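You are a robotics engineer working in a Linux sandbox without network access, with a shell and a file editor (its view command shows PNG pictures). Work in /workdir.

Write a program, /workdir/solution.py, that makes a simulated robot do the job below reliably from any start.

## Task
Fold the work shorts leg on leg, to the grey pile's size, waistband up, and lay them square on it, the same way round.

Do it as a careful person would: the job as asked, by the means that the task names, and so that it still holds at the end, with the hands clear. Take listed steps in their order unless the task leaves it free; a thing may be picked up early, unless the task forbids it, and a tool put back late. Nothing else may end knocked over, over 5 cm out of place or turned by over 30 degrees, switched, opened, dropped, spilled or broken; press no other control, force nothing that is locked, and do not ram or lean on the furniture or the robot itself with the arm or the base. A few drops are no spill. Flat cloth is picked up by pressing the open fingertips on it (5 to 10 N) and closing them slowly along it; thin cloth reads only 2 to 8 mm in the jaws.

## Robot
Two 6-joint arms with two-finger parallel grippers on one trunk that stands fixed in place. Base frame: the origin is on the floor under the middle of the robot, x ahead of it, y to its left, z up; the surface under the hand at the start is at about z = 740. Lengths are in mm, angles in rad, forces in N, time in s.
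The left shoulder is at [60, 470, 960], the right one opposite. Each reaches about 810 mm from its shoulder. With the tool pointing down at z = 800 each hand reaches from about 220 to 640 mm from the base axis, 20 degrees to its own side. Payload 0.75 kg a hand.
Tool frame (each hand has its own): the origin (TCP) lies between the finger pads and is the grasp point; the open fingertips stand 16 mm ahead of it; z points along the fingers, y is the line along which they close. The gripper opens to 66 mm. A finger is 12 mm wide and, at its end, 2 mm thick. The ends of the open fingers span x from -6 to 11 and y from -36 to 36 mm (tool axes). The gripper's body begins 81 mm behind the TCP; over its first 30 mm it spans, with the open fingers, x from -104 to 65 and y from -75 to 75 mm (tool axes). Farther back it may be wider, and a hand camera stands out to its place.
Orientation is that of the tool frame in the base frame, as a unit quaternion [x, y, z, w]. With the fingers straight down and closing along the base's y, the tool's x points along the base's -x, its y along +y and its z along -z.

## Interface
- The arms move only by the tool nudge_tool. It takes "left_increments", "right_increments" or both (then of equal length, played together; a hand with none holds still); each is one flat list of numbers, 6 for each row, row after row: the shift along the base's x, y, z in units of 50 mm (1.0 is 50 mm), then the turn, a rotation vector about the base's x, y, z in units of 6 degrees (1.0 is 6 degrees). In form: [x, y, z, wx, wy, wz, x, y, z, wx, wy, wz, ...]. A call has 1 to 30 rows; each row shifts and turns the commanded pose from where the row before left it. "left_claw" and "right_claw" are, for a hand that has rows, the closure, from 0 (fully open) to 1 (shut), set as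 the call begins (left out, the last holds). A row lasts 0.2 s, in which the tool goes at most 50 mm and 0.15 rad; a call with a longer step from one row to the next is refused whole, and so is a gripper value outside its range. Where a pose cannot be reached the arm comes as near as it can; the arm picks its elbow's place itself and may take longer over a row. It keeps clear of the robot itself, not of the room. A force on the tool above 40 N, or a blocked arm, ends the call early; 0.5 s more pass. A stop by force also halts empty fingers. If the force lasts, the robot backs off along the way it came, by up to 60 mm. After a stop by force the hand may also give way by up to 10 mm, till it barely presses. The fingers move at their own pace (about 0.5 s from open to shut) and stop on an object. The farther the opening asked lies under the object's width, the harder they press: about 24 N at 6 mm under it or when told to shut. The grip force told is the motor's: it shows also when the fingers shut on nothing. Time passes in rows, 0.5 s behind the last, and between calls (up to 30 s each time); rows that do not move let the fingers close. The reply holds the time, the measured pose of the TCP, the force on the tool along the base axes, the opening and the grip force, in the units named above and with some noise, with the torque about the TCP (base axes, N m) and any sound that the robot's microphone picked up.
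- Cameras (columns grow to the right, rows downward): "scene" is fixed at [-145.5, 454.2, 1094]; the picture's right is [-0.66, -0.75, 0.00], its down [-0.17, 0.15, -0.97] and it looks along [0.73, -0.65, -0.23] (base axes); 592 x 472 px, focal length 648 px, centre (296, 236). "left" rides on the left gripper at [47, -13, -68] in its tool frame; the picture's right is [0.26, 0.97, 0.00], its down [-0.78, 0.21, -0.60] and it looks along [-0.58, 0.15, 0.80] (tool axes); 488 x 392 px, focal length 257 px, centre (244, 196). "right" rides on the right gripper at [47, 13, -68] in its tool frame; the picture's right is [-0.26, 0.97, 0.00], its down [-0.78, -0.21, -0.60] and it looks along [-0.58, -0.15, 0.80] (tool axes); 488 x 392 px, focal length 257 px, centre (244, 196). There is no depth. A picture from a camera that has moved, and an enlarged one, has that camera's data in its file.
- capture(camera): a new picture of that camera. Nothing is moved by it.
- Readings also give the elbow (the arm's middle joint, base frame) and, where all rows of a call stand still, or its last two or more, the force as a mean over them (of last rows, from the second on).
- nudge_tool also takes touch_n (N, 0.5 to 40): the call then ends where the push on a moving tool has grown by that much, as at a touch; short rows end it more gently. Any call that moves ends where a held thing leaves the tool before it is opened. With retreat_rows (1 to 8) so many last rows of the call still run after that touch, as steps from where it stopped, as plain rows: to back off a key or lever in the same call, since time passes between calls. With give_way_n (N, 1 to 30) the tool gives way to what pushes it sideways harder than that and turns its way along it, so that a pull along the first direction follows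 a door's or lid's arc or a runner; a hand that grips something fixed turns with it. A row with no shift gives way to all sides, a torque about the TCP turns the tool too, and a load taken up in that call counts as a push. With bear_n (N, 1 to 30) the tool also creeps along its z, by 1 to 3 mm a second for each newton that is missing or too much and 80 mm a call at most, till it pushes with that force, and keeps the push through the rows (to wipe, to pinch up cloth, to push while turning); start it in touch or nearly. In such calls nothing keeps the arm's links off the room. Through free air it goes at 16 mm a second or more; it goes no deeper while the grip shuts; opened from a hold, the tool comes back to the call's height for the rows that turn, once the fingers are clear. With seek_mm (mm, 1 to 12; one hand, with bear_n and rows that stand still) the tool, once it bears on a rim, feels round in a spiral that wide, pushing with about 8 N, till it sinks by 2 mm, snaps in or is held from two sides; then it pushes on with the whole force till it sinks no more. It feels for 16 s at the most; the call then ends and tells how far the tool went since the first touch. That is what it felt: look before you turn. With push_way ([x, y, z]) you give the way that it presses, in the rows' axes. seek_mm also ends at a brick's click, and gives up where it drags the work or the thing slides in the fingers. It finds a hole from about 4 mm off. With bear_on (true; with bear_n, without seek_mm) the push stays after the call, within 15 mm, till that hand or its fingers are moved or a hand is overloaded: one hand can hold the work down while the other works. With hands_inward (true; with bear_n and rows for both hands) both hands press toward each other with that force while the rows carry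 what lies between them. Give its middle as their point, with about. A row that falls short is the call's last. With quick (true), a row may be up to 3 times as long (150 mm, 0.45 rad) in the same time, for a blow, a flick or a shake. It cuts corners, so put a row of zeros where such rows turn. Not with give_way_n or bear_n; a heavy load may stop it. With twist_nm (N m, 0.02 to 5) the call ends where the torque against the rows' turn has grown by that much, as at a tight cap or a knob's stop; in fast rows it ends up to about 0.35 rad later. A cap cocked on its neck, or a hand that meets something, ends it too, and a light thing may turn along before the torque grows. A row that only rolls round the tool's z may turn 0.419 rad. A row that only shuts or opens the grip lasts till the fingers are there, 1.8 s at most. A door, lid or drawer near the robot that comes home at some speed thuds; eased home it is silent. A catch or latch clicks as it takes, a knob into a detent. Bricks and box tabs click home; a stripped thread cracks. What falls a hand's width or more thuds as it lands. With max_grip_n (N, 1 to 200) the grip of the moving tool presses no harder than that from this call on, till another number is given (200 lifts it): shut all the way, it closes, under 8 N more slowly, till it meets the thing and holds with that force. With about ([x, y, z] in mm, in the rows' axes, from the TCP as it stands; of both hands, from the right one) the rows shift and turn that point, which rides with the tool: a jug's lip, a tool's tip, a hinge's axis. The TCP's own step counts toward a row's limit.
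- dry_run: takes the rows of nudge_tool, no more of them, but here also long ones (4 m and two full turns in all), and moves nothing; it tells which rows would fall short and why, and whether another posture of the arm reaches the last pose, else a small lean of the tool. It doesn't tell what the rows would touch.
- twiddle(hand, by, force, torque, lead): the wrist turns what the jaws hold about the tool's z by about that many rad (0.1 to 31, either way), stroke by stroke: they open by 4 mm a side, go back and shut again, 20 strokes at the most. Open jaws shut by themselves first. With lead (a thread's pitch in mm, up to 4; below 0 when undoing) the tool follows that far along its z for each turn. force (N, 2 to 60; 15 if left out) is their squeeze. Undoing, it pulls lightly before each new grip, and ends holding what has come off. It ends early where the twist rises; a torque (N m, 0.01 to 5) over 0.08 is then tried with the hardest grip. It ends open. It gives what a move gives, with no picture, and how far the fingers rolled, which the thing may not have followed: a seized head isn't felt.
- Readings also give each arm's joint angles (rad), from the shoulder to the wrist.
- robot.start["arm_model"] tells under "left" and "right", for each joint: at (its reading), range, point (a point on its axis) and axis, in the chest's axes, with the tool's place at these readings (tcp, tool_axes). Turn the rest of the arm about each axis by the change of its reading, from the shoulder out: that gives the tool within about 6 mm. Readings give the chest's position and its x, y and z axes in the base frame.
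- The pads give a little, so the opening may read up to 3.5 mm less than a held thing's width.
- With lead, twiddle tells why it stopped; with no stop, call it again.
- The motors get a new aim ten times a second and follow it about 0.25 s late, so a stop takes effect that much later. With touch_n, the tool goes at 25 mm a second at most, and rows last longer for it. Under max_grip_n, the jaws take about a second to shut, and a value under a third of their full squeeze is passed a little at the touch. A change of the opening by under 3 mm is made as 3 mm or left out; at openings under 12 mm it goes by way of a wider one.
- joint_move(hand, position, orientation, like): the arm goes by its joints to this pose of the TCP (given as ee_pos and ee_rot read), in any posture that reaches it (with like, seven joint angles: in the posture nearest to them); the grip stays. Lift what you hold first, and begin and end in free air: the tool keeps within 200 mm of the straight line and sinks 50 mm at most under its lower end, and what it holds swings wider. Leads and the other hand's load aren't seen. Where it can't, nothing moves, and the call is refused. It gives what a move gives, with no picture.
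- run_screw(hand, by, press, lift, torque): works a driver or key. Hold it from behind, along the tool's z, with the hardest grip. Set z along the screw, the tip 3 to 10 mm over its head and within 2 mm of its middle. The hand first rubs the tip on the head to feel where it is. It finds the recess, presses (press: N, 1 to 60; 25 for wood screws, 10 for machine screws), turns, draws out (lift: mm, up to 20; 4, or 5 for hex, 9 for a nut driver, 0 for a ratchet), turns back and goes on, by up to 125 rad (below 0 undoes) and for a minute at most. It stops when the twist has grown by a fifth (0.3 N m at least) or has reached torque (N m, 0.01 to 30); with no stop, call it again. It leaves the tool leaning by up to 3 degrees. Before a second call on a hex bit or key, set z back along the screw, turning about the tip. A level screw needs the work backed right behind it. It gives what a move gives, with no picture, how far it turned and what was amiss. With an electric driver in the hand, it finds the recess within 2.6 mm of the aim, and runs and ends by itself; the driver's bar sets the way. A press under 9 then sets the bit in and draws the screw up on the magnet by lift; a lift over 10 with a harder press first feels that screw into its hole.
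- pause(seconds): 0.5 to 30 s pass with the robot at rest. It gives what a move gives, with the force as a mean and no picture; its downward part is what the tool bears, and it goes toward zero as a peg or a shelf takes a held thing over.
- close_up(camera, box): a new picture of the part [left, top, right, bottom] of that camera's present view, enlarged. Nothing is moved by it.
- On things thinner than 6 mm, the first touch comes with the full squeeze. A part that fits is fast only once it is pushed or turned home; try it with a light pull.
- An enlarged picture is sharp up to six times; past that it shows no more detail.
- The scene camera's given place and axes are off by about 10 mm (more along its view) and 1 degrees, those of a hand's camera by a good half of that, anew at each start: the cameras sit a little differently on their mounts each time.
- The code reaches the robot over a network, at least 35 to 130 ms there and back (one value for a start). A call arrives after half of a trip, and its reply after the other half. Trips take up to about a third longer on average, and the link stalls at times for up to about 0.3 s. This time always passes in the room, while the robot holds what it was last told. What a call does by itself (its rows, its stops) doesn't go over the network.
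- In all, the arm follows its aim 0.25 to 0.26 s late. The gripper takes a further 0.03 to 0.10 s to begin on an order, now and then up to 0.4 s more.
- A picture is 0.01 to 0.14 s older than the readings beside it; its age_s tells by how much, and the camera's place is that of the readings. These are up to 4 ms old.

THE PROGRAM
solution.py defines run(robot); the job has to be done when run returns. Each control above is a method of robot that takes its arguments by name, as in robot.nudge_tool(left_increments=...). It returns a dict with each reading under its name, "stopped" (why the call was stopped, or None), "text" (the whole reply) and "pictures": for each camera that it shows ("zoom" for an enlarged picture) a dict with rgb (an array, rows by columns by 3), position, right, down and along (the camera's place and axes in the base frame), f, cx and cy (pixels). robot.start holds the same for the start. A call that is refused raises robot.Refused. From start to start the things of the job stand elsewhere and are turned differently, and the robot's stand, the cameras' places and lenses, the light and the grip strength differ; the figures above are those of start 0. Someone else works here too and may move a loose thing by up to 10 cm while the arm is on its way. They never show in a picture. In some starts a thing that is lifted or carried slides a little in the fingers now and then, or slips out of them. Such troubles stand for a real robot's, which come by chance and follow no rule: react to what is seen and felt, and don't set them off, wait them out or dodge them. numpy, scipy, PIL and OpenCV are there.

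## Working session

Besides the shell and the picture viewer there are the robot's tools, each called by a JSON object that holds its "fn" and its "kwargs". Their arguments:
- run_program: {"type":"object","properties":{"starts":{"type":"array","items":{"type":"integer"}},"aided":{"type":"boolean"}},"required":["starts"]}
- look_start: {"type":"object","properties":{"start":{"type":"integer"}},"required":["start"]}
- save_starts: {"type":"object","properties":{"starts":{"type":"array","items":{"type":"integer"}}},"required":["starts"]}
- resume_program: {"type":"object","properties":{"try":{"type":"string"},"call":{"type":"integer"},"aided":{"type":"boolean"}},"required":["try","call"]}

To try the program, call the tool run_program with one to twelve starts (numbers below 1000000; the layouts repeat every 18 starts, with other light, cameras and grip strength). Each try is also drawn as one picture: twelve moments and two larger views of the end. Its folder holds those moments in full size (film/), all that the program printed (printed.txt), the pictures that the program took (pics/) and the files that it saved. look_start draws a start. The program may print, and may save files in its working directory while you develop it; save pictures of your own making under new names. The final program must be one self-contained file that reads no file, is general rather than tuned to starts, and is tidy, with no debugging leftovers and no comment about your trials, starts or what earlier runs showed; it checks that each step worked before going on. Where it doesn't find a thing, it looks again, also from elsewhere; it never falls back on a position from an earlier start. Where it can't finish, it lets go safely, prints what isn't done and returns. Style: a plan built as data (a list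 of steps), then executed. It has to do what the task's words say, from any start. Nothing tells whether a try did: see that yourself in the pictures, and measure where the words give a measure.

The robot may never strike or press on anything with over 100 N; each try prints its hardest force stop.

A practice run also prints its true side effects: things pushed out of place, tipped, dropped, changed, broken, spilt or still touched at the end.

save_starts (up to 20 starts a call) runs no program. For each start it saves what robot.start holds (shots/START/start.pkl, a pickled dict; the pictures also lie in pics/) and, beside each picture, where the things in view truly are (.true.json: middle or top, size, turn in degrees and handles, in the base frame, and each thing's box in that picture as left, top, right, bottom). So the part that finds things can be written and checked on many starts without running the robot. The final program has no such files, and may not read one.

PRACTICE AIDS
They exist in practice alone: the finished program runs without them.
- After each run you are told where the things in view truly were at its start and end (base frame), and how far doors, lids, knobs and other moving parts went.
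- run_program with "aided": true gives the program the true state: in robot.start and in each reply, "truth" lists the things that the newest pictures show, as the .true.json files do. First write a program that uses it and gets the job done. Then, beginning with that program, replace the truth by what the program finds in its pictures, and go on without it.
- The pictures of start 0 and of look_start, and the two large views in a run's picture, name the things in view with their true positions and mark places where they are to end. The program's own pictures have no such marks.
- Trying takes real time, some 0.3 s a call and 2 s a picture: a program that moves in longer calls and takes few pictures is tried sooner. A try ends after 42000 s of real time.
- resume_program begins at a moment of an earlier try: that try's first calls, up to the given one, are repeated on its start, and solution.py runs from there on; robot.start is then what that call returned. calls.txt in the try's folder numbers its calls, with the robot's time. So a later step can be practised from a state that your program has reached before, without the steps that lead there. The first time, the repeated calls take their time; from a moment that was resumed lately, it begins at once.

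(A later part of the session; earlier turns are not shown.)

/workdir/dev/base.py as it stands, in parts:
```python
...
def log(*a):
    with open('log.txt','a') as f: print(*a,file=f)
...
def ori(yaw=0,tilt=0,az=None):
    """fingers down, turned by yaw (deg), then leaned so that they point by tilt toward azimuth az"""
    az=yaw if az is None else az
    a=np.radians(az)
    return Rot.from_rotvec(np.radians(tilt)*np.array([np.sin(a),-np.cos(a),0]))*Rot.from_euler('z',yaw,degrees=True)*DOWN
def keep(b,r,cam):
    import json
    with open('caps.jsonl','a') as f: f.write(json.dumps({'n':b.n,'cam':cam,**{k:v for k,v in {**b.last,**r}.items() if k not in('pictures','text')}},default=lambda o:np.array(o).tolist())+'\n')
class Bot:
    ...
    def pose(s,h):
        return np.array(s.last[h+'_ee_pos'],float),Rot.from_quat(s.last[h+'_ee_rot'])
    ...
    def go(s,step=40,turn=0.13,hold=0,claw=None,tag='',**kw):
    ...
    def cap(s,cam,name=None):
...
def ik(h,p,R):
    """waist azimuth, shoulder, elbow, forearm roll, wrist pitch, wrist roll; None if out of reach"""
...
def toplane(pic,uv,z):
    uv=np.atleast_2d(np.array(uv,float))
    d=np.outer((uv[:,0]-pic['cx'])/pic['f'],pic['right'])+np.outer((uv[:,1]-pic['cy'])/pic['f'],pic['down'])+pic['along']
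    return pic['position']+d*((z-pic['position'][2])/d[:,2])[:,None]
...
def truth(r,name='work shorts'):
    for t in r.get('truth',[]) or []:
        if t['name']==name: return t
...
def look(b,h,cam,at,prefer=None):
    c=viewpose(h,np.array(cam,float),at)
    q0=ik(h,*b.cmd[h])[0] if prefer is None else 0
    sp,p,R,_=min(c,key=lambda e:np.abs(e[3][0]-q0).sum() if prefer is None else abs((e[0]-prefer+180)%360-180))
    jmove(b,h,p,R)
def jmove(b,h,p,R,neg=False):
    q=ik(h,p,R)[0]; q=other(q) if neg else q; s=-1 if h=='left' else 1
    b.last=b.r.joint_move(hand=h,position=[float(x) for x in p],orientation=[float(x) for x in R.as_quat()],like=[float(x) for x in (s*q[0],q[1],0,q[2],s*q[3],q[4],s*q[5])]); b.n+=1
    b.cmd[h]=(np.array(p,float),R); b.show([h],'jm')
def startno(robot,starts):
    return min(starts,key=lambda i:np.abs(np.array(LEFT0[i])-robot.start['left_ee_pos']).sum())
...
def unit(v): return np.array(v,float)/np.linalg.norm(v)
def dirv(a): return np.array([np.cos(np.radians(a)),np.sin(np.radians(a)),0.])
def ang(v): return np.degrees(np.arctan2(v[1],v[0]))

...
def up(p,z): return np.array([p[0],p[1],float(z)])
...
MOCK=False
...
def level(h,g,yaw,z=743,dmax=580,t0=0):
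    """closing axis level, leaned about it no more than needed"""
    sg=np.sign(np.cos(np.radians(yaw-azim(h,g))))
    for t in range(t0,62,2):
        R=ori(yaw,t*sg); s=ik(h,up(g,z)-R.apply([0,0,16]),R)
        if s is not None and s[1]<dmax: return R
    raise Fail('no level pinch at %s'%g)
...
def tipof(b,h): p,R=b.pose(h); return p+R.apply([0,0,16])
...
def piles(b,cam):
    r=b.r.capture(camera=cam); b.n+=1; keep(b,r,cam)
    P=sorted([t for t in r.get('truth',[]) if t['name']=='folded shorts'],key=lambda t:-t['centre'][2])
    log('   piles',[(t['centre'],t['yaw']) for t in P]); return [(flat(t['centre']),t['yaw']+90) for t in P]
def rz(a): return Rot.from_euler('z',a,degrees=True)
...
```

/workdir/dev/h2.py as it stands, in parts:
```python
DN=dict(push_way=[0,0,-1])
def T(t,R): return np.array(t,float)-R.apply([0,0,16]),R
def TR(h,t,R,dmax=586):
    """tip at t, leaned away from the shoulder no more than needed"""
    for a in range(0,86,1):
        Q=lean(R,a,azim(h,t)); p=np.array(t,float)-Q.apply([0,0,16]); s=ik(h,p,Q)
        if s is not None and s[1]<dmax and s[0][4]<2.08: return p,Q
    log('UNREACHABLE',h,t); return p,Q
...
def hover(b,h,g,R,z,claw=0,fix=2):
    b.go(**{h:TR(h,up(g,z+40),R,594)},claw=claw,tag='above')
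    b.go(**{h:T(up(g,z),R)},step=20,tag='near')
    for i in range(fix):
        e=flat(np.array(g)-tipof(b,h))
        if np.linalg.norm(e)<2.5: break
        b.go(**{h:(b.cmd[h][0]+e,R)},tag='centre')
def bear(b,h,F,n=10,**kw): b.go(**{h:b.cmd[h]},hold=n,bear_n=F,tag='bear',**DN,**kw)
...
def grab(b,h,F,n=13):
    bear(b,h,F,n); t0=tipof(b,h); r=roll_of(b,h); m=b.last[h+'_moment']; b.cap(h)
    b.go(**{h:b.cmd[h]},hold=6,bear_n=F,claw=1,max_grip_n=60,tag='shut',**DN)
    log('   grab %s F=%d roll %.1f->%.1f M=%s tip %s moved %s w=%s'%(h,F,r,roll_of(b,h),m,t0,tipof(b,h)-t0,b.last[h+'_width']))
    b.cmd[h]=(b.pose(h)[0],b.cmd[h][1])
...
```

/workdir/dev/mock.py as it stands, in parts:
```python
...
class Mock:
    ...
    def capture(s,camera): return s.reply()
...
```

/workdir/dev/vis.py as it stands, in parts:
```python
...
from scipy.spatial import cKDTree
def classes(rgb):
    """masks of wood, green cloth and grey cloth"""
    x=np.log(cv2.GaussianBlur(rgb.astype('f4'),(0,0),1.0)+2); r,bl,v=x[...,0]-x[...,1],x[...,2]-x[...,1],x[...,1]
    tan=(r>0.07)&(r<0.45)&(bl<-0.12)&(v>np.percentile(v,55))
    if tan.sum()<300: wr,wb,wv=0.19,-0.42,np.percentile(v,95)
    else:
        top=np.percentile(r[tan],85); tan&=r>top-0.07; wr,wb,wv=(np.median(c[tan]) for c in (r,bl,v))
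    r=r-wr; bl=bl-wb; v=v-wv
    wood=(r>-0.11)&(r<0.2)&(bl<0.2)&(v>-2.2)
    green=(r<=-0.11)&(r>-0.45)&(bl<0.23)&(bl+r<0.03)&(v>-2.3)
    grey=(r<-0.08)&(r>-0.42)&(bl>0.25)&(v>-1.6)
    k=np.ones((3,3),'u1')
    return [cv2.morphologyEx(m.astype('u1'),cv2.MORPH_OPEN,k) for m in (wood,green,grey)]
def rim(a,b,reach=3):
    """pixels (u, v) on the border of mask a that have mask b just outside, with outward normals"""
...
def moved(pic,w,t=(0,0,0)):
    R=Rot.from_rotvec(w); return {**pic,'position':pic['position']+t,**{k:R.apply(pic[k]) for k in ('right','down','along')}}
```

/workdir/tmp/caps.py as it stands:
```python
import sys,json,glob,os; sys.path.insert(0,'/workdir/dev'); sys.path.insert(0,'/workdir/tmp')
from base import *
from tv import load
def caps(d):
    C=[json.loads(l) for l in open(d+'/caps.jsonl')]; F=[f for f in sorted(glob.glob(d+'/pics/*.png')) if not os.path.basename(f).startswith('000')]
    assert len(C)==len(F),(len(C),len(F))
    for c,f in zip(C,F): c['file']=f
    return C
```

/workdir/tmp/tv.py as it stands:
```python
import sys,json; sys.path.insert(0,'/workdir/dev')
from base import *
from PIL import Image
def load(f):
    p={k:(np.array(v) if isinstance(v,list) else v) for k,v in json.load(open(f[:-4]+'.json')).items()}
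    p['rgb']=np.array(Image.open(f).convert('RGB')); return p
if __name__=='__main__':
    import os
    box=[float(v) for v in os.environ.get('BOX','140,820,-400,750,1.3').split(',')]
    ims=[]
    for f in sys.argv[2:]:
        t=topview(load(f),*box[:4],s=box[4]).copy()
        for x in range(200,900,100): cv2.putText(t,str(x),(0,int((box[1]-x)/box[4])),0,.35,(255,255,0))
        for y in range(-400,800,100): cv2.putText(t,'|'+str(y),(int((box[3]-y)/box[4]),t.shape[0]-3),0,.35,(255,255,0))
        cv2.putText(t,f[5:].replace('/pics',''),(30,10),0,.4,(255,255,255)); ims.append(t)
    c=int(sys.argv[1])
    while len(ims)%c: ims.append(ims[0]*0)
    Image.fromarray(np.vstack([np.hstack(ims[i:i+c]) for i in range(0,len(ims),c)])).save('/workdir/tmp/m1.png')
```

View /workdir/tmp/m1.png

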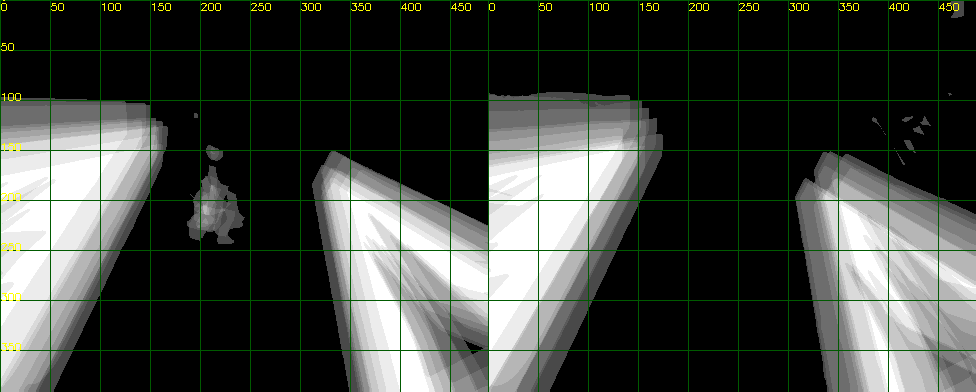

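```bash
cd /workdir && python3 - <<'EOF'
s=open('dev/vis.py').read()
s=s.replace("def classes(rgb):","""ZONE=[[(0,82),(165,88),(186,150),(76,392),(0,392)],[(330,134),(488,198),(488,392),(330,392),(294,195)]]
def classes(rgb,h=None):""")
s=s.replace("    k=np.ones((3,3),'u1')\n","""    if h:
        z=cv2.fillPoly(np.zeros(v.shape,'u1'),[np.array(p) for p in ZONE],1); z=(z if h=='left' else z[:,::-1])>0
        hid=cv2.dilate((z&((v<-1.15)|(bl>0.23))).astype('u1'),np.ones((5,5),'u1'))>0
        wood&=~hid; green&=~hid; grey&=~z
    k=np.ones((3,3),'u1')
""")
open('dev/vis.py','w').write(s)
EOF
cat > tmp/t.py <<'EOF'
import sys; sys.path.insert(0,'/workdir/tmp')
from caps import *
exec(open('dev/vis.py').read())
from PIL import Image
def dense(P,step=1.):
    out=[];N=[]
    for a,b in zip(P,np.roll(P,-1,0)):
        n=max(1,int(np.linalg.norm(b-a)/step)); out+=list(a+(b-a)*np.arange(n)[:,None]/n); t=unit(b-a); N+=[[t[1],-t[0]]]*n
    return np.array(out),np.array(N)
half=np.array([(184,0),(176,14),(100,25),(0,35),(0,317),(184,297),(196,284),(280,262),(360,232),(435,197),(480,197)],float)
def poly(half): return np.vstack([half,half[:0:-1]*[1,-1]])[::-1]
KS=(0,1,3,4,6,7,10,11,12,13,14,15); D=[]
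for k in KS:
    t=truth(caps(f'runs/023_start{k}')[0]); o=np.mean(t['own_corners'][:2],0)[:2]
    for n in ('002_right','000_right','000_left','009_left'):
        p=load(f'runs/023_start{k}/pics/{n}.png'); w,g,y=classes(p['rgb'],n[4:]); D.append((k,n,p,rim(g,w)[0][::2],o))
def fit(p,uv,o,M,N,tree,sig=8):
    def f(x):
        X=toplane(moved(p,x[:3]/57.3,x[3:]),uv,744)[:,:2]-o; d,i=tree.query(X); return np.r_[((X-M[i])*N[i]).sum(1)/2,x[3:]/sig*3,x[:3]/5*3]
    x=np.zeros(6)
    for sc in (15,4,1): x=least_squares(f,x,loss='cauchy',f_scale=sc,diff_step=None).x
    return x,np.median(np.abs(f(x)))*2
for it in range(3):
    M,N=dense(poly(half)); tree=cKDTree(M); A=[]
    for k,n,p,uv,o in D:
        if n!='002_right' and it<2: continue
        x,r=fit(p,uv,o,M,N,tree)
        if n=='002_right': A.append(toplane(moved(p,x[:3]/57.3,x[3:]),uv,744)[:,:2]-o)
        if it==2:
            print(k,n,len(uv),'rot',x[:3],'t',x[3:],'res %.1f'%r,end='\n' if n in('000_right','009_left') else ' | ')
    A=np.abs(np.vstack(A)); 
    ou=A[A[:,1]>150]; ed=[(u,np.median(ou[(abs(ou[:,0]-u)<3)&(ou[:,1]>180),1])) for u in (20,60,100,140,170,180,188,196,210,240,280,320,360,400,420,435,450,465)]
    inn=A[(A[:,1]<60)&(A[:,0]<200)]; ie=[(u,np.median(inn[abs(inn[:,0]-u)<3,1])) for u in (176,165,140,100,60,20)]
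    half=np.array([(np.median(inn[inn[:,1]<4,0]),0)]+ie+[(0,35),(0,317)]+ed+[(480,197)])
print(half.round().astype(int).tolist())
EOF
python3 tmp/t.py
```

```text
0 002_right 499 rot [ 3.3  1.  -1.1] t [-1.3  2.1  8.9] res 0.7 | 0 000_right 271 rot [ 5.1  1.2 -1.2] t [-17.2 -15.9   6.4] res 0.7
0 000_left 158 rot [-1.3 -2.3  0.1] t [-0.3  9.7  5.6] res 0.5 | 0 009_left 340 rot [ 0.5 -2.8 -0.7] t [ 4.5 -4.4  3.2] res 0.2
1 002_right 472 rot [-0.2  0.3 -2.1] t [ 0.6 -6.4 -7.1] res 0.5 | 1 000_right 245 rot [ 1.9 -0.1 -1.2] t [ 3.9 -9.5 -2.4] res 0.5
1 000_left 272 rot [-1.7  1.2  1.5] t [-8.8  4.   4.5] res 0.5 | 1 009_left 366 rot [-0.4  2.   2.3] t [ 8.6 -3.8  4.5] res 0.3
3 002_right 463 rot [-2.1 -3.  -0.2] t [-3.8  4.3  3.4] res 0.6 | 3 000_right 214 rot [-0.5 -2.8 -0.5] t [-5.1 -1.3 -1.4] res 0.6
3 000_left 255 rot [-0.3 -1.9  0.6] t [-3.   2.3 -2. ] res 0.5 | 3 009_left 311 rot [ 0.4 -1.2 -0.3] t [ 9.9 -4.6 -3.3] res 0.2
4 002_right 483 rot [-0.3 -1.6  0.6] t [-7.2 12.1  1.2] res 0.6 | 4 000_right 432 rot [ 0.5 -1.4  0.2] t [-8.4 -7.2 -5.1] res 0.5
4 000_left 189 rot [-2.9 -1.5 -4.3] t [ -0.9   9.8 -14. ] res 0.4 | 4 009_left 320 rot [-2.6 -0.6 -3.7] t [ 0.1  0.2 -7.9] res 0.2
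6 002_right 518 rot [ 3.2  0.5 -0.2] t [-14.2  -3.8   0.1] res 0.7 | 6 000_right 253 rot [5.6 0.8 0.3] t [  0.8 -13.7   6. ] res 0.5
6 000_left 158 rot [-4.4  1.9  5.4] t [ 7.9 20.  -1.2] res 0.4 | 6 009_left 309 rot [1.3 2.3 6.2] t [23.5  0.2  4.9] res 0.2
7 002_right 496 rot [ 0.2 -2.1  0.8] t [-5.   5.2  3.8] res 0.7 | 7 000_right 257 rot [ 1.2 -1.6  0.5] t [-10.4  -4.9  -4.4] res 0.6
7 000_left 298 rot [-3.1 -0.6  0.5] t [-10.5  -0.4   2.3] res 0.6 | 7 009_left 381 rot [-3.1 -0.   1.1] t [-5.2 -2.9  4.7] res 0.2
10 002_right 469 rot [ 0.4 -0.4 -1.3] t [ 1.2 -0.1 -0.5] res 0.6 | 10 000_right 265 rot [ 1.1  0.3 -1.5] t [-4.4 -1.9  0.5] res 0.5
10 000_left 245 rot [-0.3 -0.7 -0.9] t [-1.8 10.1  4.1] res 0.6 | 10 009_left 324 rot [ 0.9  0.1 -1.2] t [17.1  0.5  2.8] res 0.3
11 002_right 531 rot [ 1.8  3.4 -2.7] t [10.4 -4.2  3.2] res 0.8 | 11 000_right 281 rot [ 3.6  2.9 -2. ] t [ -9.5 -15.2  10.7] res 0.7
11 000_left 197 rot [-2.9 -1.9 -4.5] t [-6.6 16.7 -4.6] res 0.5 | 11 009_left 361 rot [-1.7 -0.4 -4. ] t [ 7.8  0.3 -0.6] res 0.3
12 002_right 449 rot [-2.3 -1.7  1.3] t [  0.5   4.5 -12.9] res 0.7 | 12 000_right 214 rot [ 1.5 -0.2  2.5] t [ -1.  -20.6 -15. ] res 0.7
12 000_left 192 rot [ 1.2 -5.9 -0.1] t [  1.9   4.2 -20.5] res 0.7 | 12 009_left 279 rot [ 1.9 -5.  -2.6] t [ 13.1  -5.5 -24.3] res 0.6
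13 002_right 530 rot [ 2.   4.3 -2.9] t [ -0.2 -18.5  -0.5] res 0.7 | 13 000_right 257 rot [ 3.5  3.2 -1.6] t [  0.3 -20.5  12.9] res 0.7
13 000_left 241 rot [-1.1 -4.2  0.6] t [-3.7 -0.2 -0.3] res 0.5 | 13 009_left 360 rot [-0.6 -3.3 -0.4] t [ 8.1 -7.4 -3.7] res 0.4
14 002_right 460 rot [-0.7 -1.9  0.6] t [-13.    3.5 -15.4] res 0.6 | 14 000_right 221 rot [ 0.1 -4.1 -0.7] t [-58.    5.2  18.6] res 1.4
14 000_left 311 rot [-3.3 -0.3 -0.8] t [-4.   0.8 -9.1] res 0.6 | 14 009_left 351 rot [-3.2  0.4  0.2] t [ 1.7 -0.2 -7.1] res 0.2
15 002_right 472 rot [-0.8 -2.4  2.3] t [-8.6  4.9  3.4] res 0.6 | 15 000_right 241 rot [ 1.5 -1.6  1.9] t [ -2.  -12.4   1.8] res 0.5
15 000_left 264 rot [ 1.4 -0.9 -1.2] t [-4.   8.5 -1. ] res 0.6 | 15 009_left 360 rot [ 2.2 -0.2 -2. ] t [12.1  1.7 -1. ] res 0.3
[[189, 0], [176, 13], [165, 17], [140, 20], [100, 25], [60, 29], [20, 33], [0, 35], [0, 317], [20, 313], [60, 310], [100, 306], [140, 301], [170, 297], [180, 292], [188, 286], [196, 283], [210, 283], [240, 278], [280, 269], [320, 256], [360, 240], [400, 221], [420, 210], [435, 201], [450, 198], [465, 198], [480, 197]]
```

```bash
cd /workdir
cat > dev/e19.py <<'EOF'
def hermite(c0,a0,c1,a1,n):
    Ln=np.linalg.norm(c1-c0); sg=np.sign((c1-c0)[1]); t0,t1=dirv(a0+90)*sg*Ln,dirv(a1+90)*sg*Ln; out=[]
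    for s in np.linspace(0,1,n+1):
        p=(2*s**3-3*s*s+1)*c0+(s**3-2*s*s+s)*t0+(3*s*s-2*s**3)*c1+(s**3-s*s)*t1
        v=(6*s*s-6*s)*(c0-c1)+(3*s*s-4*s+1)*t0+(3*s*s-2*s)*t1; w=(12*s-6)*(c0-c1)+(6*s-4)*t0+(6*s-2)*t1
        out.append((p,ang(v*sg)-90,np.cross(v,w)[2]/np.linalg.norm(v)**3*sg*140**2))
    return out
def straight(c0,a0,c1,a1,n):
    v=rz(-(a0+a1)/2).apply(unit(c1-c0)); side=-np.sign(v[1])
    off=v[0]/v[1]*side*158+140**2*np.radians(a1-a0)/np.linalg.norm(c1-c0)/v[1]
    return [(c0+(c1-c0)*s,a0+(a1-a0)*s,off) for s in np.linspace(0,1,n+1)]
def push(b,path):
    side=-np.sign((path[-1][0]-path[0][0])[1])
    def at(w,gap=0,z=750):
        c,a,off=w; return T(up(c+rz(a).apply([np.clip(off,-90,90),side*(158+6+gap),0]),z),ori(a-90*side,20 if side>0 else 10))
    jmove(b,L,*at(path[0],25,850)); b.go(left=at(path[0],25,752),claw=0,step=30); bear(b,L,2,7)
    for w in path:
        b.go(left=at(w),step=12,hold=1,bear_n=2,tag='push',**DN); r=b.r.capture(camera=L); b.n+=1; keep(b,r,L)
        P=sorted([t for t in r.get('truth',[]) if t['name']=='folded shorts'],key=lambda t:-t['centre'][2])
        if P: log('   want %s %.0f off %.0f | got'%(w[0][:2].round(),w[1],w[2]),[(t['centre'][:2],t['yaw']+90) for t in P],'tip in pile',rz(-P[-1]['yaw']-90).apply(tipof(b,L)-P[-1]['centre']),'yaw %.1f'%(ang(b.pose(L)[1].apply([0,1,0])*side)))
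    b.cmd[L]=(b.pose(L)[0],b.cmd[L][1]); b.go(left=[at(w,25,755),at(w,25,870)],step=25)
def probe(b):
    p0,R0=b.cmd[Rt]
    for y,z,t,ro in ((96,795,20,0),(96,795,20,30),(96,795,20,-30),(130,795,25,0),(130,795,25,30),(130,795,25,-30),(130,810,25,0),(170,795,35,0),(170,795,35,30),(170,795,35,-30)):
        R=ori(82,t)*Rot.from_euler('z',ro,degrees=True); p,_=T([330,y,z],R)
        rows=list((p-p0)/50)+list(np.degrees((R*R0.inv()).as_rotvec())/6)+[-.2,0,0,0,0,0]*13
        if not MOCK: log('probe',y,z,t,ro,b.r.dry_run(right_increments=[float(v) for v in rows])['text'][:170].replace('\n',' '))
@guard
def run(robot):
    b=Bot(robot); k=startno(robot,[13,4,11,6]); o=np.array([235 if k==4 else 185,{4:50,6:100}.get(k,0),0.])
    b.go(left=TR(L,[300,480,1000],ori(0)))
    for cam,at,sp in (([400,-60,1150],[420,0,745],200),([480,-150,1120],[450,-80,745],215),([350,-250,1050],[400,-150,745],180),([330,20,1100],[400,80,745],230),([450,-130,1020],[430,-130,745],-90),([420,-120,1150],[420,-100,745],90),([380,-100,1150],[400,-20,745],0)):
        look(b,Rt,cam,at,prefer=sp); b.cap(Rt)
    for t,R in (([240,0,960],ori(0)),([225,-30,830],ori(0,-10)),([400,-260,950],ori(100,10)),([400,-270,830],ori(100,15)),([500,-60,900],ori(30,20))):
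        jmove(b,Rt,*TR(Rt,t,R)); b.cap(Rt)
    jmove(b,Rt,*TR(Rt,[330,-100,900],ori(82,20)))
    if k==13: probe(b)
    jmove(b,Rt,*TR(Rt,[300,-400,1000],ori(0)))
    for cam,at,sp in (([400,430,1150],[410,470,770],180),([450,500,1080],[410,470,770],150),([400,250,1150],[400,200,745],180),([400,100,1120],[420,0,745],150),([350,150,1050],[400,150,745],-90),([420,200,1150],[420,180,745],90),([380,200,1150],[420,180,745],0)):
        look(b,L,cam,at,prefer=sp); b.cap(L)
    for t,R in (([240,100,960],ori(0)),([230,85,830],ori(0,-10)),([385,0,950],ori(-80,20)),([385,-40,830],ori(-80,25)),([530,0,900],ori(-25,40))):
        jmove(b,L,*TR(L,t,R)); b.cap(L)
    look(b,L,[400,430,1150],[410,470,770],prefer=180); P0,pa=piles(b,L)[0]
    g=o+[230,-40,0]; jmove(b,Rt,*TR(Rt,up(g,830),ori(30))); hover(b,Rt,g,level(Rt,g,30),757,fix=0); grab(b,Rt,14)
    b.go(right=[TR(Rt,up(g,1050),ori(30)),TR(Rt,[450,-260,1080],ori(30))],step=30)
    P1,a1=(np.array([420.,205,0]),-15) if k==4 else (np.array([390.,195,0]),-3)
    f,g=(straight,hermite) if k in(13,4) else (hermite,straight)
    log(f.__name__); push(b,f(P0,pa,P1,a1,6)); look(b,L,P1+[0,60,1150],P1+[0,0,770],prefer=180); P=piles(b,L)
    if not MOCK: P1,a1=P[0]
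    log(g.__name__); push(b,g(P1,a1,P0,pa,6)); look(b,L,P0+[0,0,1150],P0+[0,30,770],prefer=180); piles(b,L); log('home',P0,pa)
EOF
cat dev/base.py dev/h2.py dev/e19.py > solution.py && python3 dev/mock.py 13 4 11 6 2>&1 | tail -30; rm -f tmp/caps.jsonl
```

```text
start 13
Traceback (most recent call last):
  File "/workdir/dev/mock.py", line 60, in <module>
    print('start',k); r=Mock(int(k)); m.run(r); print('  time',round(r.t),'calls',r.n)
                                      ~~~~~^^^
  File "/workdir/solution.py", line 222, in g
    try: f(robot)
         ~^^^^^^^
  File "/workdir/solution.py", line 351, in run
    log(g.__name__); push(b,g(P1,a1,P0,pa,6)); look(b,L,P0+[0,0,1150],P0+[0,30,770],prefer=180); piles(b,L); log('home',P0,pa)
                     ~~~~^^^^^^^^^^^^^^^^^^^^
  File "/workdir/solution.py", line 317, in push
    jmove(b,L,*at(path[0],25,850)); b.go(left=at(path[0],25,752),claw=0,step=30); bear(b,L,2,7)
    ~~~~~^^^^^^^^^^^^^^^^^^^^^^^^^
  File "/workdir/solution.py", line 141, in jmove
    q=ik(h,p,R)[0]; q=other(q) if neg else q; s=-1 if h=='left' else 1
      ~~~~~~~~~^^^
TypeError: 'NoneType' object is not subscriptable
```

```bash
cd /workdir && python3 - <<'EOF'
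s=open('dev/e19.py').read()
s=s.replace("""return T(up(c+rz(a).apply([np.clip(off,-90,90),side*(158+6+gap),0]),z),ori(a-90*side,20 if side>0 else 10))""","""t=up(c+rz(a).apply([np.clip(off,-90,90),side*(158+6+gap),0]),z)
        for ln in range(20,-30,-2):
            q=T(t,ori(a-90*side,ln)); s=ik(L,*q)
            if s is not None and s[1]<582: return q""").replace("c,a,off=w; t=","c,a,off=w\n        t=")
open('dev/e19.py','w').write(s)
EOF
cat dev/base.py dev/h2.py dev/e19.py > solution.py && python3 dev/mock.py 13 4 11 6 2>&1 | tail -30; rm -f tmp/caps.jsonl
```

```text
start 13
  time 146 calls 100
start 4
  time 146 calls 100
start 11
  time 145 calls 100
start 6
  time 148 calls 100
```

{"fn": "run_program", "kwargs": {"starts": [13,4,11,6], "aided": true}}

```text
start 13: the program ran to its end; ended at 133 s after 110 calls; force stops 0; side effects: shorts is still touched; picture: runs/024_start13/film.png
truly, at the start (base frame, mm): work shorts middle [423.0, 0.0, 743.0], its own corners (two of the hem, then the upper outer ends) [[185.0, -317.0, 746.0], [185.0, 317.0, 746.0], [665.0, 198.0, 747.0], [664.0, -195.0, 750.0]], the middle of its top edge [665.0, 0.0, 743.0], 100% lying open; scrap tray middle [280.0, -420.0, 756.0], turned -90.0 degrees; folded shorts middle [336.0, 491.0, 764.0], turned -88.0 degrees
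truly, at the end (base frame, mm): work shorts middle [435.0, -249.0, 857.0], its own corners (two of the hem, then the upper outer ends) [[322.0, -260.0, 757.0], [282.0, -178.0, 742.0], [555.0, -168.0, 772.0], [491.0, -265.0, 815.0]], the middle of its top edge [500.0, -304.0, 841.0], 20% lying open; folded shorts middle [351.0, 462.0, 764.0], turned -86.0 degrees; folded shorts middle [347.0, 462.0, 748.0], turned -85.0 degrees; new gear middle [500.0, -530.0, 765.0], turned -70.0 degrees

start 4: the program ran to its end; ended at 129 s after 100 calls; force stops 0; side effects: shorts is still touched; picture: runs/024_start4/film.png
truly, at the start (base frame, mm): work shorts middle [473.0, 50.0, 743.0], its own corners (two of the hem, then the upper outer ends) [[235.0, -267.0, 746.0], [235.0, 367.0, 746.0], [715.0, 248.0, 747.0], [714.0, -145.0, 750.0]], the middle of its top edge [715.0, 50.0, 743.0], 100% lying open; folded shorts middle [501.0, 531.0, 764.0], turned -90.0 degrees; folded shorts middle [495.0, 536.0, 748.0], turned -92.0 degrees; scrap tray middle [330.0, -370.0, 756.0], turned -90.0 degrees
truly, at the end (base frame, mm): work shorts middle [444.0, -266.0, 890.0], its own corners (two of the hem, then the upper outer ends) [[421.0, -381.0, 755.0], [337.0, -163.0, 742.0], [526.0, -179.0, 744.0], [505.0, -334.0, 803.0]], the middle of its top edge [470.0, -288.0, 832.0], 17% lying open; folded shorts middle [539.0, 512.0, 764.0], turned -88.0 degrees; folded shorts middle [533.0, 511.0, 748.0], turned -88.0 degrees; new gear middle [550.0, -480.0, 765.0], turned -70.0 degrees; new pawl middle [519.0, -569.0, 761.0], turned -55.0 degrees

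start 11: the program ran to its end; ended at 131 s after 100 calls; force stops 0; side effects: none; picture: runs/024_start11/film.png
truly, at the start (base frame, mm): work shorts middle [423.0, 0.0, 743.0], its own corners (two of the hem, then the upper outer ends) [[185.0, -317.0, 746.0], [185.0, 317.0, 746.0], [665.0, 198.0, 747.0], [664.0, -195.0, 750.0]], the middle of its top edge [665.0, 0.0, 743.0], 100% lying open; scrap tray middle [280.0, -420.0, 756.0], turned -90.0 degrees; folded shorts middle [357.0, 505.0, 764.0], turned -90.0 degrees; folded shorts middle [351.0, 511.0, 748.0], turned -92.0 degrees
truly, at the end (base frame, mm): work shorts middle [395.0, 180.0, 746.0], its own corners (two of the hem, then the upper outer ends) [[139.0, -93.0, 744.0], [180.0, 374.0, 741.0], [635.0, 371.0, 744.0], [603.0, -22.0, 751.0]], the middle of its top edge [630.0, 172.0, 742.0], 79% lying open; folded shorts middle [366.0, 501.0, 764.0], turned -92.0 degrees; folded shorts middle [360.0, 503.0, 748.0], turned -93.0 degrees; new gear middle [500.0, -530.0, 765.0], turned -70.0 degrees

start 6: the program ran to its end; ended at 136 s after 100 calls; force stops 0; side effects: shorts is still touched; picture: runs/024_start6/film.png
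truly, at the start (base frame, mm): work shorts middle [423.0, 100.0, 743.0], its own corners (two of the hem, then the upper outer ends) [[185.0, -217.0, 746.0], [185.0, 417.0, 746.0], [665.0, 298.0, 747.0], [664.0, -95.0, 750.0]], the middle of its top edge [665.0, 100.0, 743.0], 100% lying open; scrap tray middle [280.0, -320.0, 756.0], turned -90.0 degrees; folded shorts middle [335.0, 610.0, 764.0], turned -88.0 degrees; folded shorts middle [329.0, 616.0, 748.0], turned -91.0 degrees
truly, at the end (base frame, mm): work shorts middle [434.0, -240.0, 854.0], its own corners (two of the hem, then the upper outer ends) [[353.0, -238.0, 756.0], [317.0, -111.0, 742.0], [500.0, -135.0, 749.0], [503.0, -267.0, 788.0]], the middle of its top edge [520.0, -279.0, 829.0], 18% lying open; folded shorts middle [335.0, 595.0, 764.0], turned -98.0 degrees; new gear middle [500.0, -430.0, 765.0], turned -70.0 degrees; scrap tray middle [280.0, -320.0, 756.0], turned -90.0 degrees; new pawl middle [469.0, -519.0, 761.0], turned -55.0 degrees; leaflet middle [709.0, -520.0, 873.0], turned -90.0 degrees
```

```bash
cd /workdir; grep -A1 probe runs/024_start13/log.txt | grep probe | cut -c1-190; for k in 13 4 11 6; do echo $k; grep -E "want|piles|straight|hermite|home|SHORT|grab" runs/024_start$k/log.txt | sed 's/\.0//g; s/, /,/g; s/tip in pile//' | cut -c1-150; done
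```

```text
probe 96 795 20 0 right hand would fall short: row 11, 12, 13, 14 (row 11: the arm would meet the robot's body; short by 9.0 mm and 0.0 rad; no clear posture reaches the last pose from her
probe 96 795 20 30 right hand would fall short: row 12, 13, 14 (row 12: the arm would meet the robot's body; short by 11.0 mm and 0.0 rad; no clear posture reaches the last pose from here)
probe 96 795 20 -30 right hand would fall short: row 11, 12, 13, 14 (row 11: the arm would meet the robot's body; short by 9.0 mm and 0.0 rad; no clear posture reaches the last pose from her
probe 130 795 25 0 right hand would fall short: row 11, 12, 13, 14 (row 11: the arm would meet the robot's body; short by 11.0 mm and 0.0 rad; no clear posture reaches the last pose from he
probe 130 795 25 30 right hand would fall short: row 12, 13, 14 (row 12: the arm would meet the robot's body; short by 12.0 mm and 0.0 rad; no clear posture reaches the last pose from here)
probe 130 795 25 -30 right hand would fall short: row 11, 12, 13, 14 (row 11: the arm would meet the robot's body; short by 10.0 mm and 0.0 rad; no clear posture reaches the last pose from h
probe 130 810 25 0 right hand would fall short: row 12, 13, 14 (row 12: the arm would meet the robot's body; short by 11.0 mm and 0.0 rad; no clear posture reaches the last pose from here)
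probe 170 795 35 0 right hand would fall short: row 10, 11, 12, 13, 14 (row 10: the arm would meet the robot's body; short by 6.0 mm and 0.0 rad; no clear posture reaches the last pose from
probe 170 795 35 30 right hand would fall short: row 12, 13, 14 (row 12: the arm would meet the robot's body; short by 13.0 mm and 0.0 rad; no clear posture reaches the last pose from here)
probe 170 795 35 -30 right hand would fall short: row 10, 11, 12, 13, 14 (row 10: the arm would meet the robot's body; short by 4.0 mm and 0.0 rad; no clear posture reaches the last pose fro
13
   piles [([336,491,764],-88),([329,496,748],-91)]
   grab right F=14 roll -0->0.1 M=[-0.45,-0.15,-0.15] tip [415.1 -40.4 739.2] moved [ 4.5 -2.6 -1.4] w=2.2
straight
   want [336. 491.] 2 off -24 | got [([336,491],2),([329,496],-1)]  [-29.5 167.6  -1.9] yaw 4.1
   want [345. 442.] 1 off -24 | got [([337,456],3),([331,458],1)]  [-12.7 152.7  -1.6] yaw 2.2
   want [354. 392.] 0 off -24 | got [([339,409],2),([333,412],0)]  [ -7.  153.3  -1.4] yaw 1.4
   want [363. 343.] -0 off -24 | got [([341,354],1),([336,356],-1)]  [ -0.4 155.8  -0.7] yaw 0.4
   want [372. 294.] -1 off -24 | got [([341,305],-1),([336,307],-2)]  [  9.4 155.8  -0.5] yaw -0.4
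   want [381. 244.] -2 off -24 | got [([339,257],-2),([335,258],-3)]  [ 15.7 158.4  -0.8] yaw -1.4
   want [390. 195.] -3 off -24 | got [([337,207],-4),([332,208],-4)]  [ 26.9 158.9  -0.3] yaw -2.7
   piles [([337,207,764],-94),([332,208,748],-94)]
hermite
   want [337. 207.] -4 off 16 | got [([337,207],-4),([332,208],-4)]  [  14.9 -171.8   -3.8] yaw -3.9
   want [339. 254.] -2 off 13 | got [([339,221],-2),([334,222],-2)]  [   1.8 -144.9   -3.4] yaw -4.2
   want [340. 302.] -0 off 10 | got [([344,268],3),([339,268],3)]  [ -10.4 -141.8   -3. ] yaw -1.7
   want [340. 349.] 1 off 7 | got [([348,318],5),([343,317],5)]  [ -13.4 -141.4   -2.6] yaw 0.5
   want [339. 396.] 2 off 4 | got [([350,363],4),([345,363],5)]  [ -16.8 -141.8   -2.2] yaw 0.5
   want [338. 444.] 2 off 1 | got [([351,411],4),([346,411],5)]  [ -19.1 -141.8   -2.3] yaw 0.9
   want [336. 491.] 2 off -1 | got [([351,459],4),([346,459],5)]  [ -21.2 -141.3   -2. ] yaw 1
   piles [([351,462,764],-86),([347,462,748],-85)]
home [336. 491.   0.] 2
4
   piles [([501,531,764],-90),([495,536,748],-92)]
   grab right F=14 roll 0.3->0.4 M=[08,0.28,09] tip [465.5  13.3 744.9] moved [0.5 4.  0.2] w=3.5
straight
   want [501. 531.] 0 off 33 | got [([501,531],0),([495,536],-2)]  [ 24.1 178.6  -2.8] yaw 1.1
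   want [488. 477.] -2 off 33 | got [([497,488],-2),([492,492],-5)]  [ 16.  159.   -3.1] yaw -1.9
   want [474. 422.] -5 off 33 | got [([487,424],-5),([482,429],-8)]  [ 14.9 158.8  -3.3] yaw -4.5
   want [460. 368.] -8 off 33 | got [([480,377],-7),([474,382],-9)]  [ 12.7 159.4  -3.3] yaw -6.6
   want [447. 314.] -10 off 33 | got [([466,318],-9),([461,324],-12)]  [ 11.3 159.4  -3.4] yaw -9.6
   want [434. 259.] -12 off 33 | got [([451,261],-12),([446,267],-15)]  [ 11.8 159.8  -3.3] yaw -12.3
   want [420. 205.] -15 off 33 | got [([433,204],-16),([428,209],-18)]  [ 13.5 160.5  -2.9] yaw -15.1
   piles [([433,204,764],-106),([428,209,748],-108)]
hermite
   want [433. 204.] -16 off -6 | got [([433,204],-16),([428,209],-18)]  [   3.1 -172.7   -3.5] yaw -16.7
   want [449. 258.] -16 off 1 | got [([448,235],-14),([442,236],-15)]  [  -9.4 -152.1   -3.4] yaw -17.6
   want [464. 312.] -16 off 9 | got [([460,266],-16),([454,267],-17)]  [  -7.6 -151.8   -3.2] yaw -19.6
   want [479. 366.] -14 off 16 | got [([493,345],-10),([487,346],-11)]  [  -8.6 -151.5   -3.5] yaw -13.8
   want [490. 421.] -10 off 24 | got [([514,404],-7),([507,404],-8)]  [  -5.1 -152.    -3.5] yaw -10.3
   want [498. 476.] -6 off 32 | got [([528,458],-3),([522,458],-4)]  [  -5.5 -152.4   -2.4] yaw -6.1
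   want [501. 531.] 0 off 39 | got [([539,511],2),([533,511],2)]  [  -4.1 -153.4   -3.4] yaw -0.7
   piles [([539,512,764],-88),([533,511,748],-88)]
home [501. 531.   0.] 0
11
   piles [([357,505,764],-90),([351,511,748],-92)]
   grab right F=14 roll -0.3->-0.1 M=[-0.46,-0.21,-0.13] tip [416.7 -39.5 740.8] moved [ 7.4 -4.3 -1.6] w=0
hermite
   want [357. 505.] 0 off -47 | got [([357,505],0),([351,511],-2)]  [-48.9 174.9  -3.9] yaw -0.3
   want [360. 453.] 6 off -30 | got [([358,465],5),([352,469],3)]  [-33.2 155.7  -2.8] yaw 6.7
   want [367. 402.] 9 off -13 | got [([360,407],8),([354,410],6)]  [-11.6 156.3  -2.7] yaw 9.5
   want [376. 350.] 10 off 3 | got [([361,356],8),([355,359],6)]  [  9.6 156.1  -2.6] yaw 9.9
   want [384. 298.] 8 off 20 | got [([366,307],7),([360,310],5)]  [ 29.1 156.3  -2.3] yaw 8.6
   want [389. 247.] 4 off 37 | got [([373,258],3),([366,260],1)]  [ 48.2 158.   -2.6] yaw 4.7
   want [390. 195.] -3 off 53 | got [([373,210],-5),([368,212],-6)]  [ 62.8 159.9   0.5] yaw -2.3
   piles [([373,210,764],-95),([368,212,748],-96)]
straight
   want [373. 210.] -5 off 21 | got [([373,212],-5),([368,214],-6)]  [  25.1 -172.4    0.6] yaw -5.4
   want [370. 259.] -4 off 21 | got [([370,258],-5),([365,260],-6)]  [  23.3 -170.8    0.9] yaw -5.3
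   want [368. 308.] -3 off 21 | got [([369,305],-5),([364,307],-6)]  [  24.6 -169.1    1.4] yaw -4.2
   want [365. 358.] -2 off 21 | got [([368,354],-4),([363,357],-5)]  [  23.4 -170.2    1.6] yaw -3.5
   want [362. 407.] -2 off 21 | got [([367,403],-3),([362,405],-4)]  [  23.2 -169.7    1.5] yaw -2.6
   want [360. 456.] -1 off 21 | got [([366,454],-2),([361,456],-3)]  [  22.8 -170.     1.6] yaw -1.5
   want [357. 505.] 0 off 21 | got [([366,501],-2),([360,503],-3)]  [  24.8 -168.9    1.6] yaw -0.7
   piles [([366,501,764],-92),([360,503,748],-93)]
home [357. 505.   0.] 0
6
   piles [([335,610,764],-88),([329,616,748],-91)]
   grab right F=14 roll -0.2->0.1 M=[-0.53,-04,-0.14] tip [415.8  60.3 741.1] moved [ 6.7  0.3 -1.5] w=2.8
hermite
   want [335. 610.] 2 off -35 | got [([335,606],3),([329,610],0)]  [-43.5 172.8  -6.4] yaw 3.5
   want [341. 541.] 8 off -22 | got [([344,542],13),([337,545],11)]  [-17.2 170.5  -6.2] yaw 9.3
   want [353. 471.] 11 off -9 | got [([362,477],20),([355,478],18)]  [  2.7 168.1  -6.1] yaw 12.8
   want [367. 402.] 12 off 4 | got [([386,404],20),([379,405],18)]  [  7.3 166.   -6. ] yaw 11.2
   want [380. 334.] 9 off 17 | got [([406,337],19),([399,338],16)]  [  9.4 164.3  -6. ] yaw 9.3
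   want [389. 264.] 5 off 31 | got [([421,267],14),([414,269],12)]  [ 20.3 162.   -6.1] yaw 5
   want [390. 195.] -3 off 43 | got [([427,195],6),([421,198],4)]  [ 26.7 160.1  -6.4] yaw -2.5
   piles [([427,195,764],-84),([421,198,748],-86)]
straight
   want [427. 195.] 6 off 20 | got [([425,198],6),([420,198],4)]  [  27.3 -173.2   -8.7] yaw 3.7
   want [412. 264.] 5 off 20 | got [([406,255],3),([406,250],2)]  [  26.9 -155.4   -6.4] yaw 4.6
   want [396. 333.] 5 off 20 | got [([392,311],-1),([392,309],-3)]  [  31.5 -154.6   -6.1] yaw 2.1
   want [381. 402.] 4 off 20 | got [([379,387],-2),([379,386],-4)]  [  35.1 -154.5   -5.8] yaw 2.1
   want [366. 472.] 3 off 20 | got [([365,455],-2),([365,454],-4)]  [  34.8 -154.    -5.8] yaw 1.6
   want [350. 541.] 3 off 20 | got [([354,523],-5),([355,523],-7)]  [  37.7 -152.4   -5.9] yaw 1.1
   want [335. 610.] 2 off 20 | got [([341,592],-6),([342,593],-8)]  [  38.7 -151.2   -5.8] yaw 0.4
   piles [([335,595,764],-98)]
home [335. 610.   0.] 2
```

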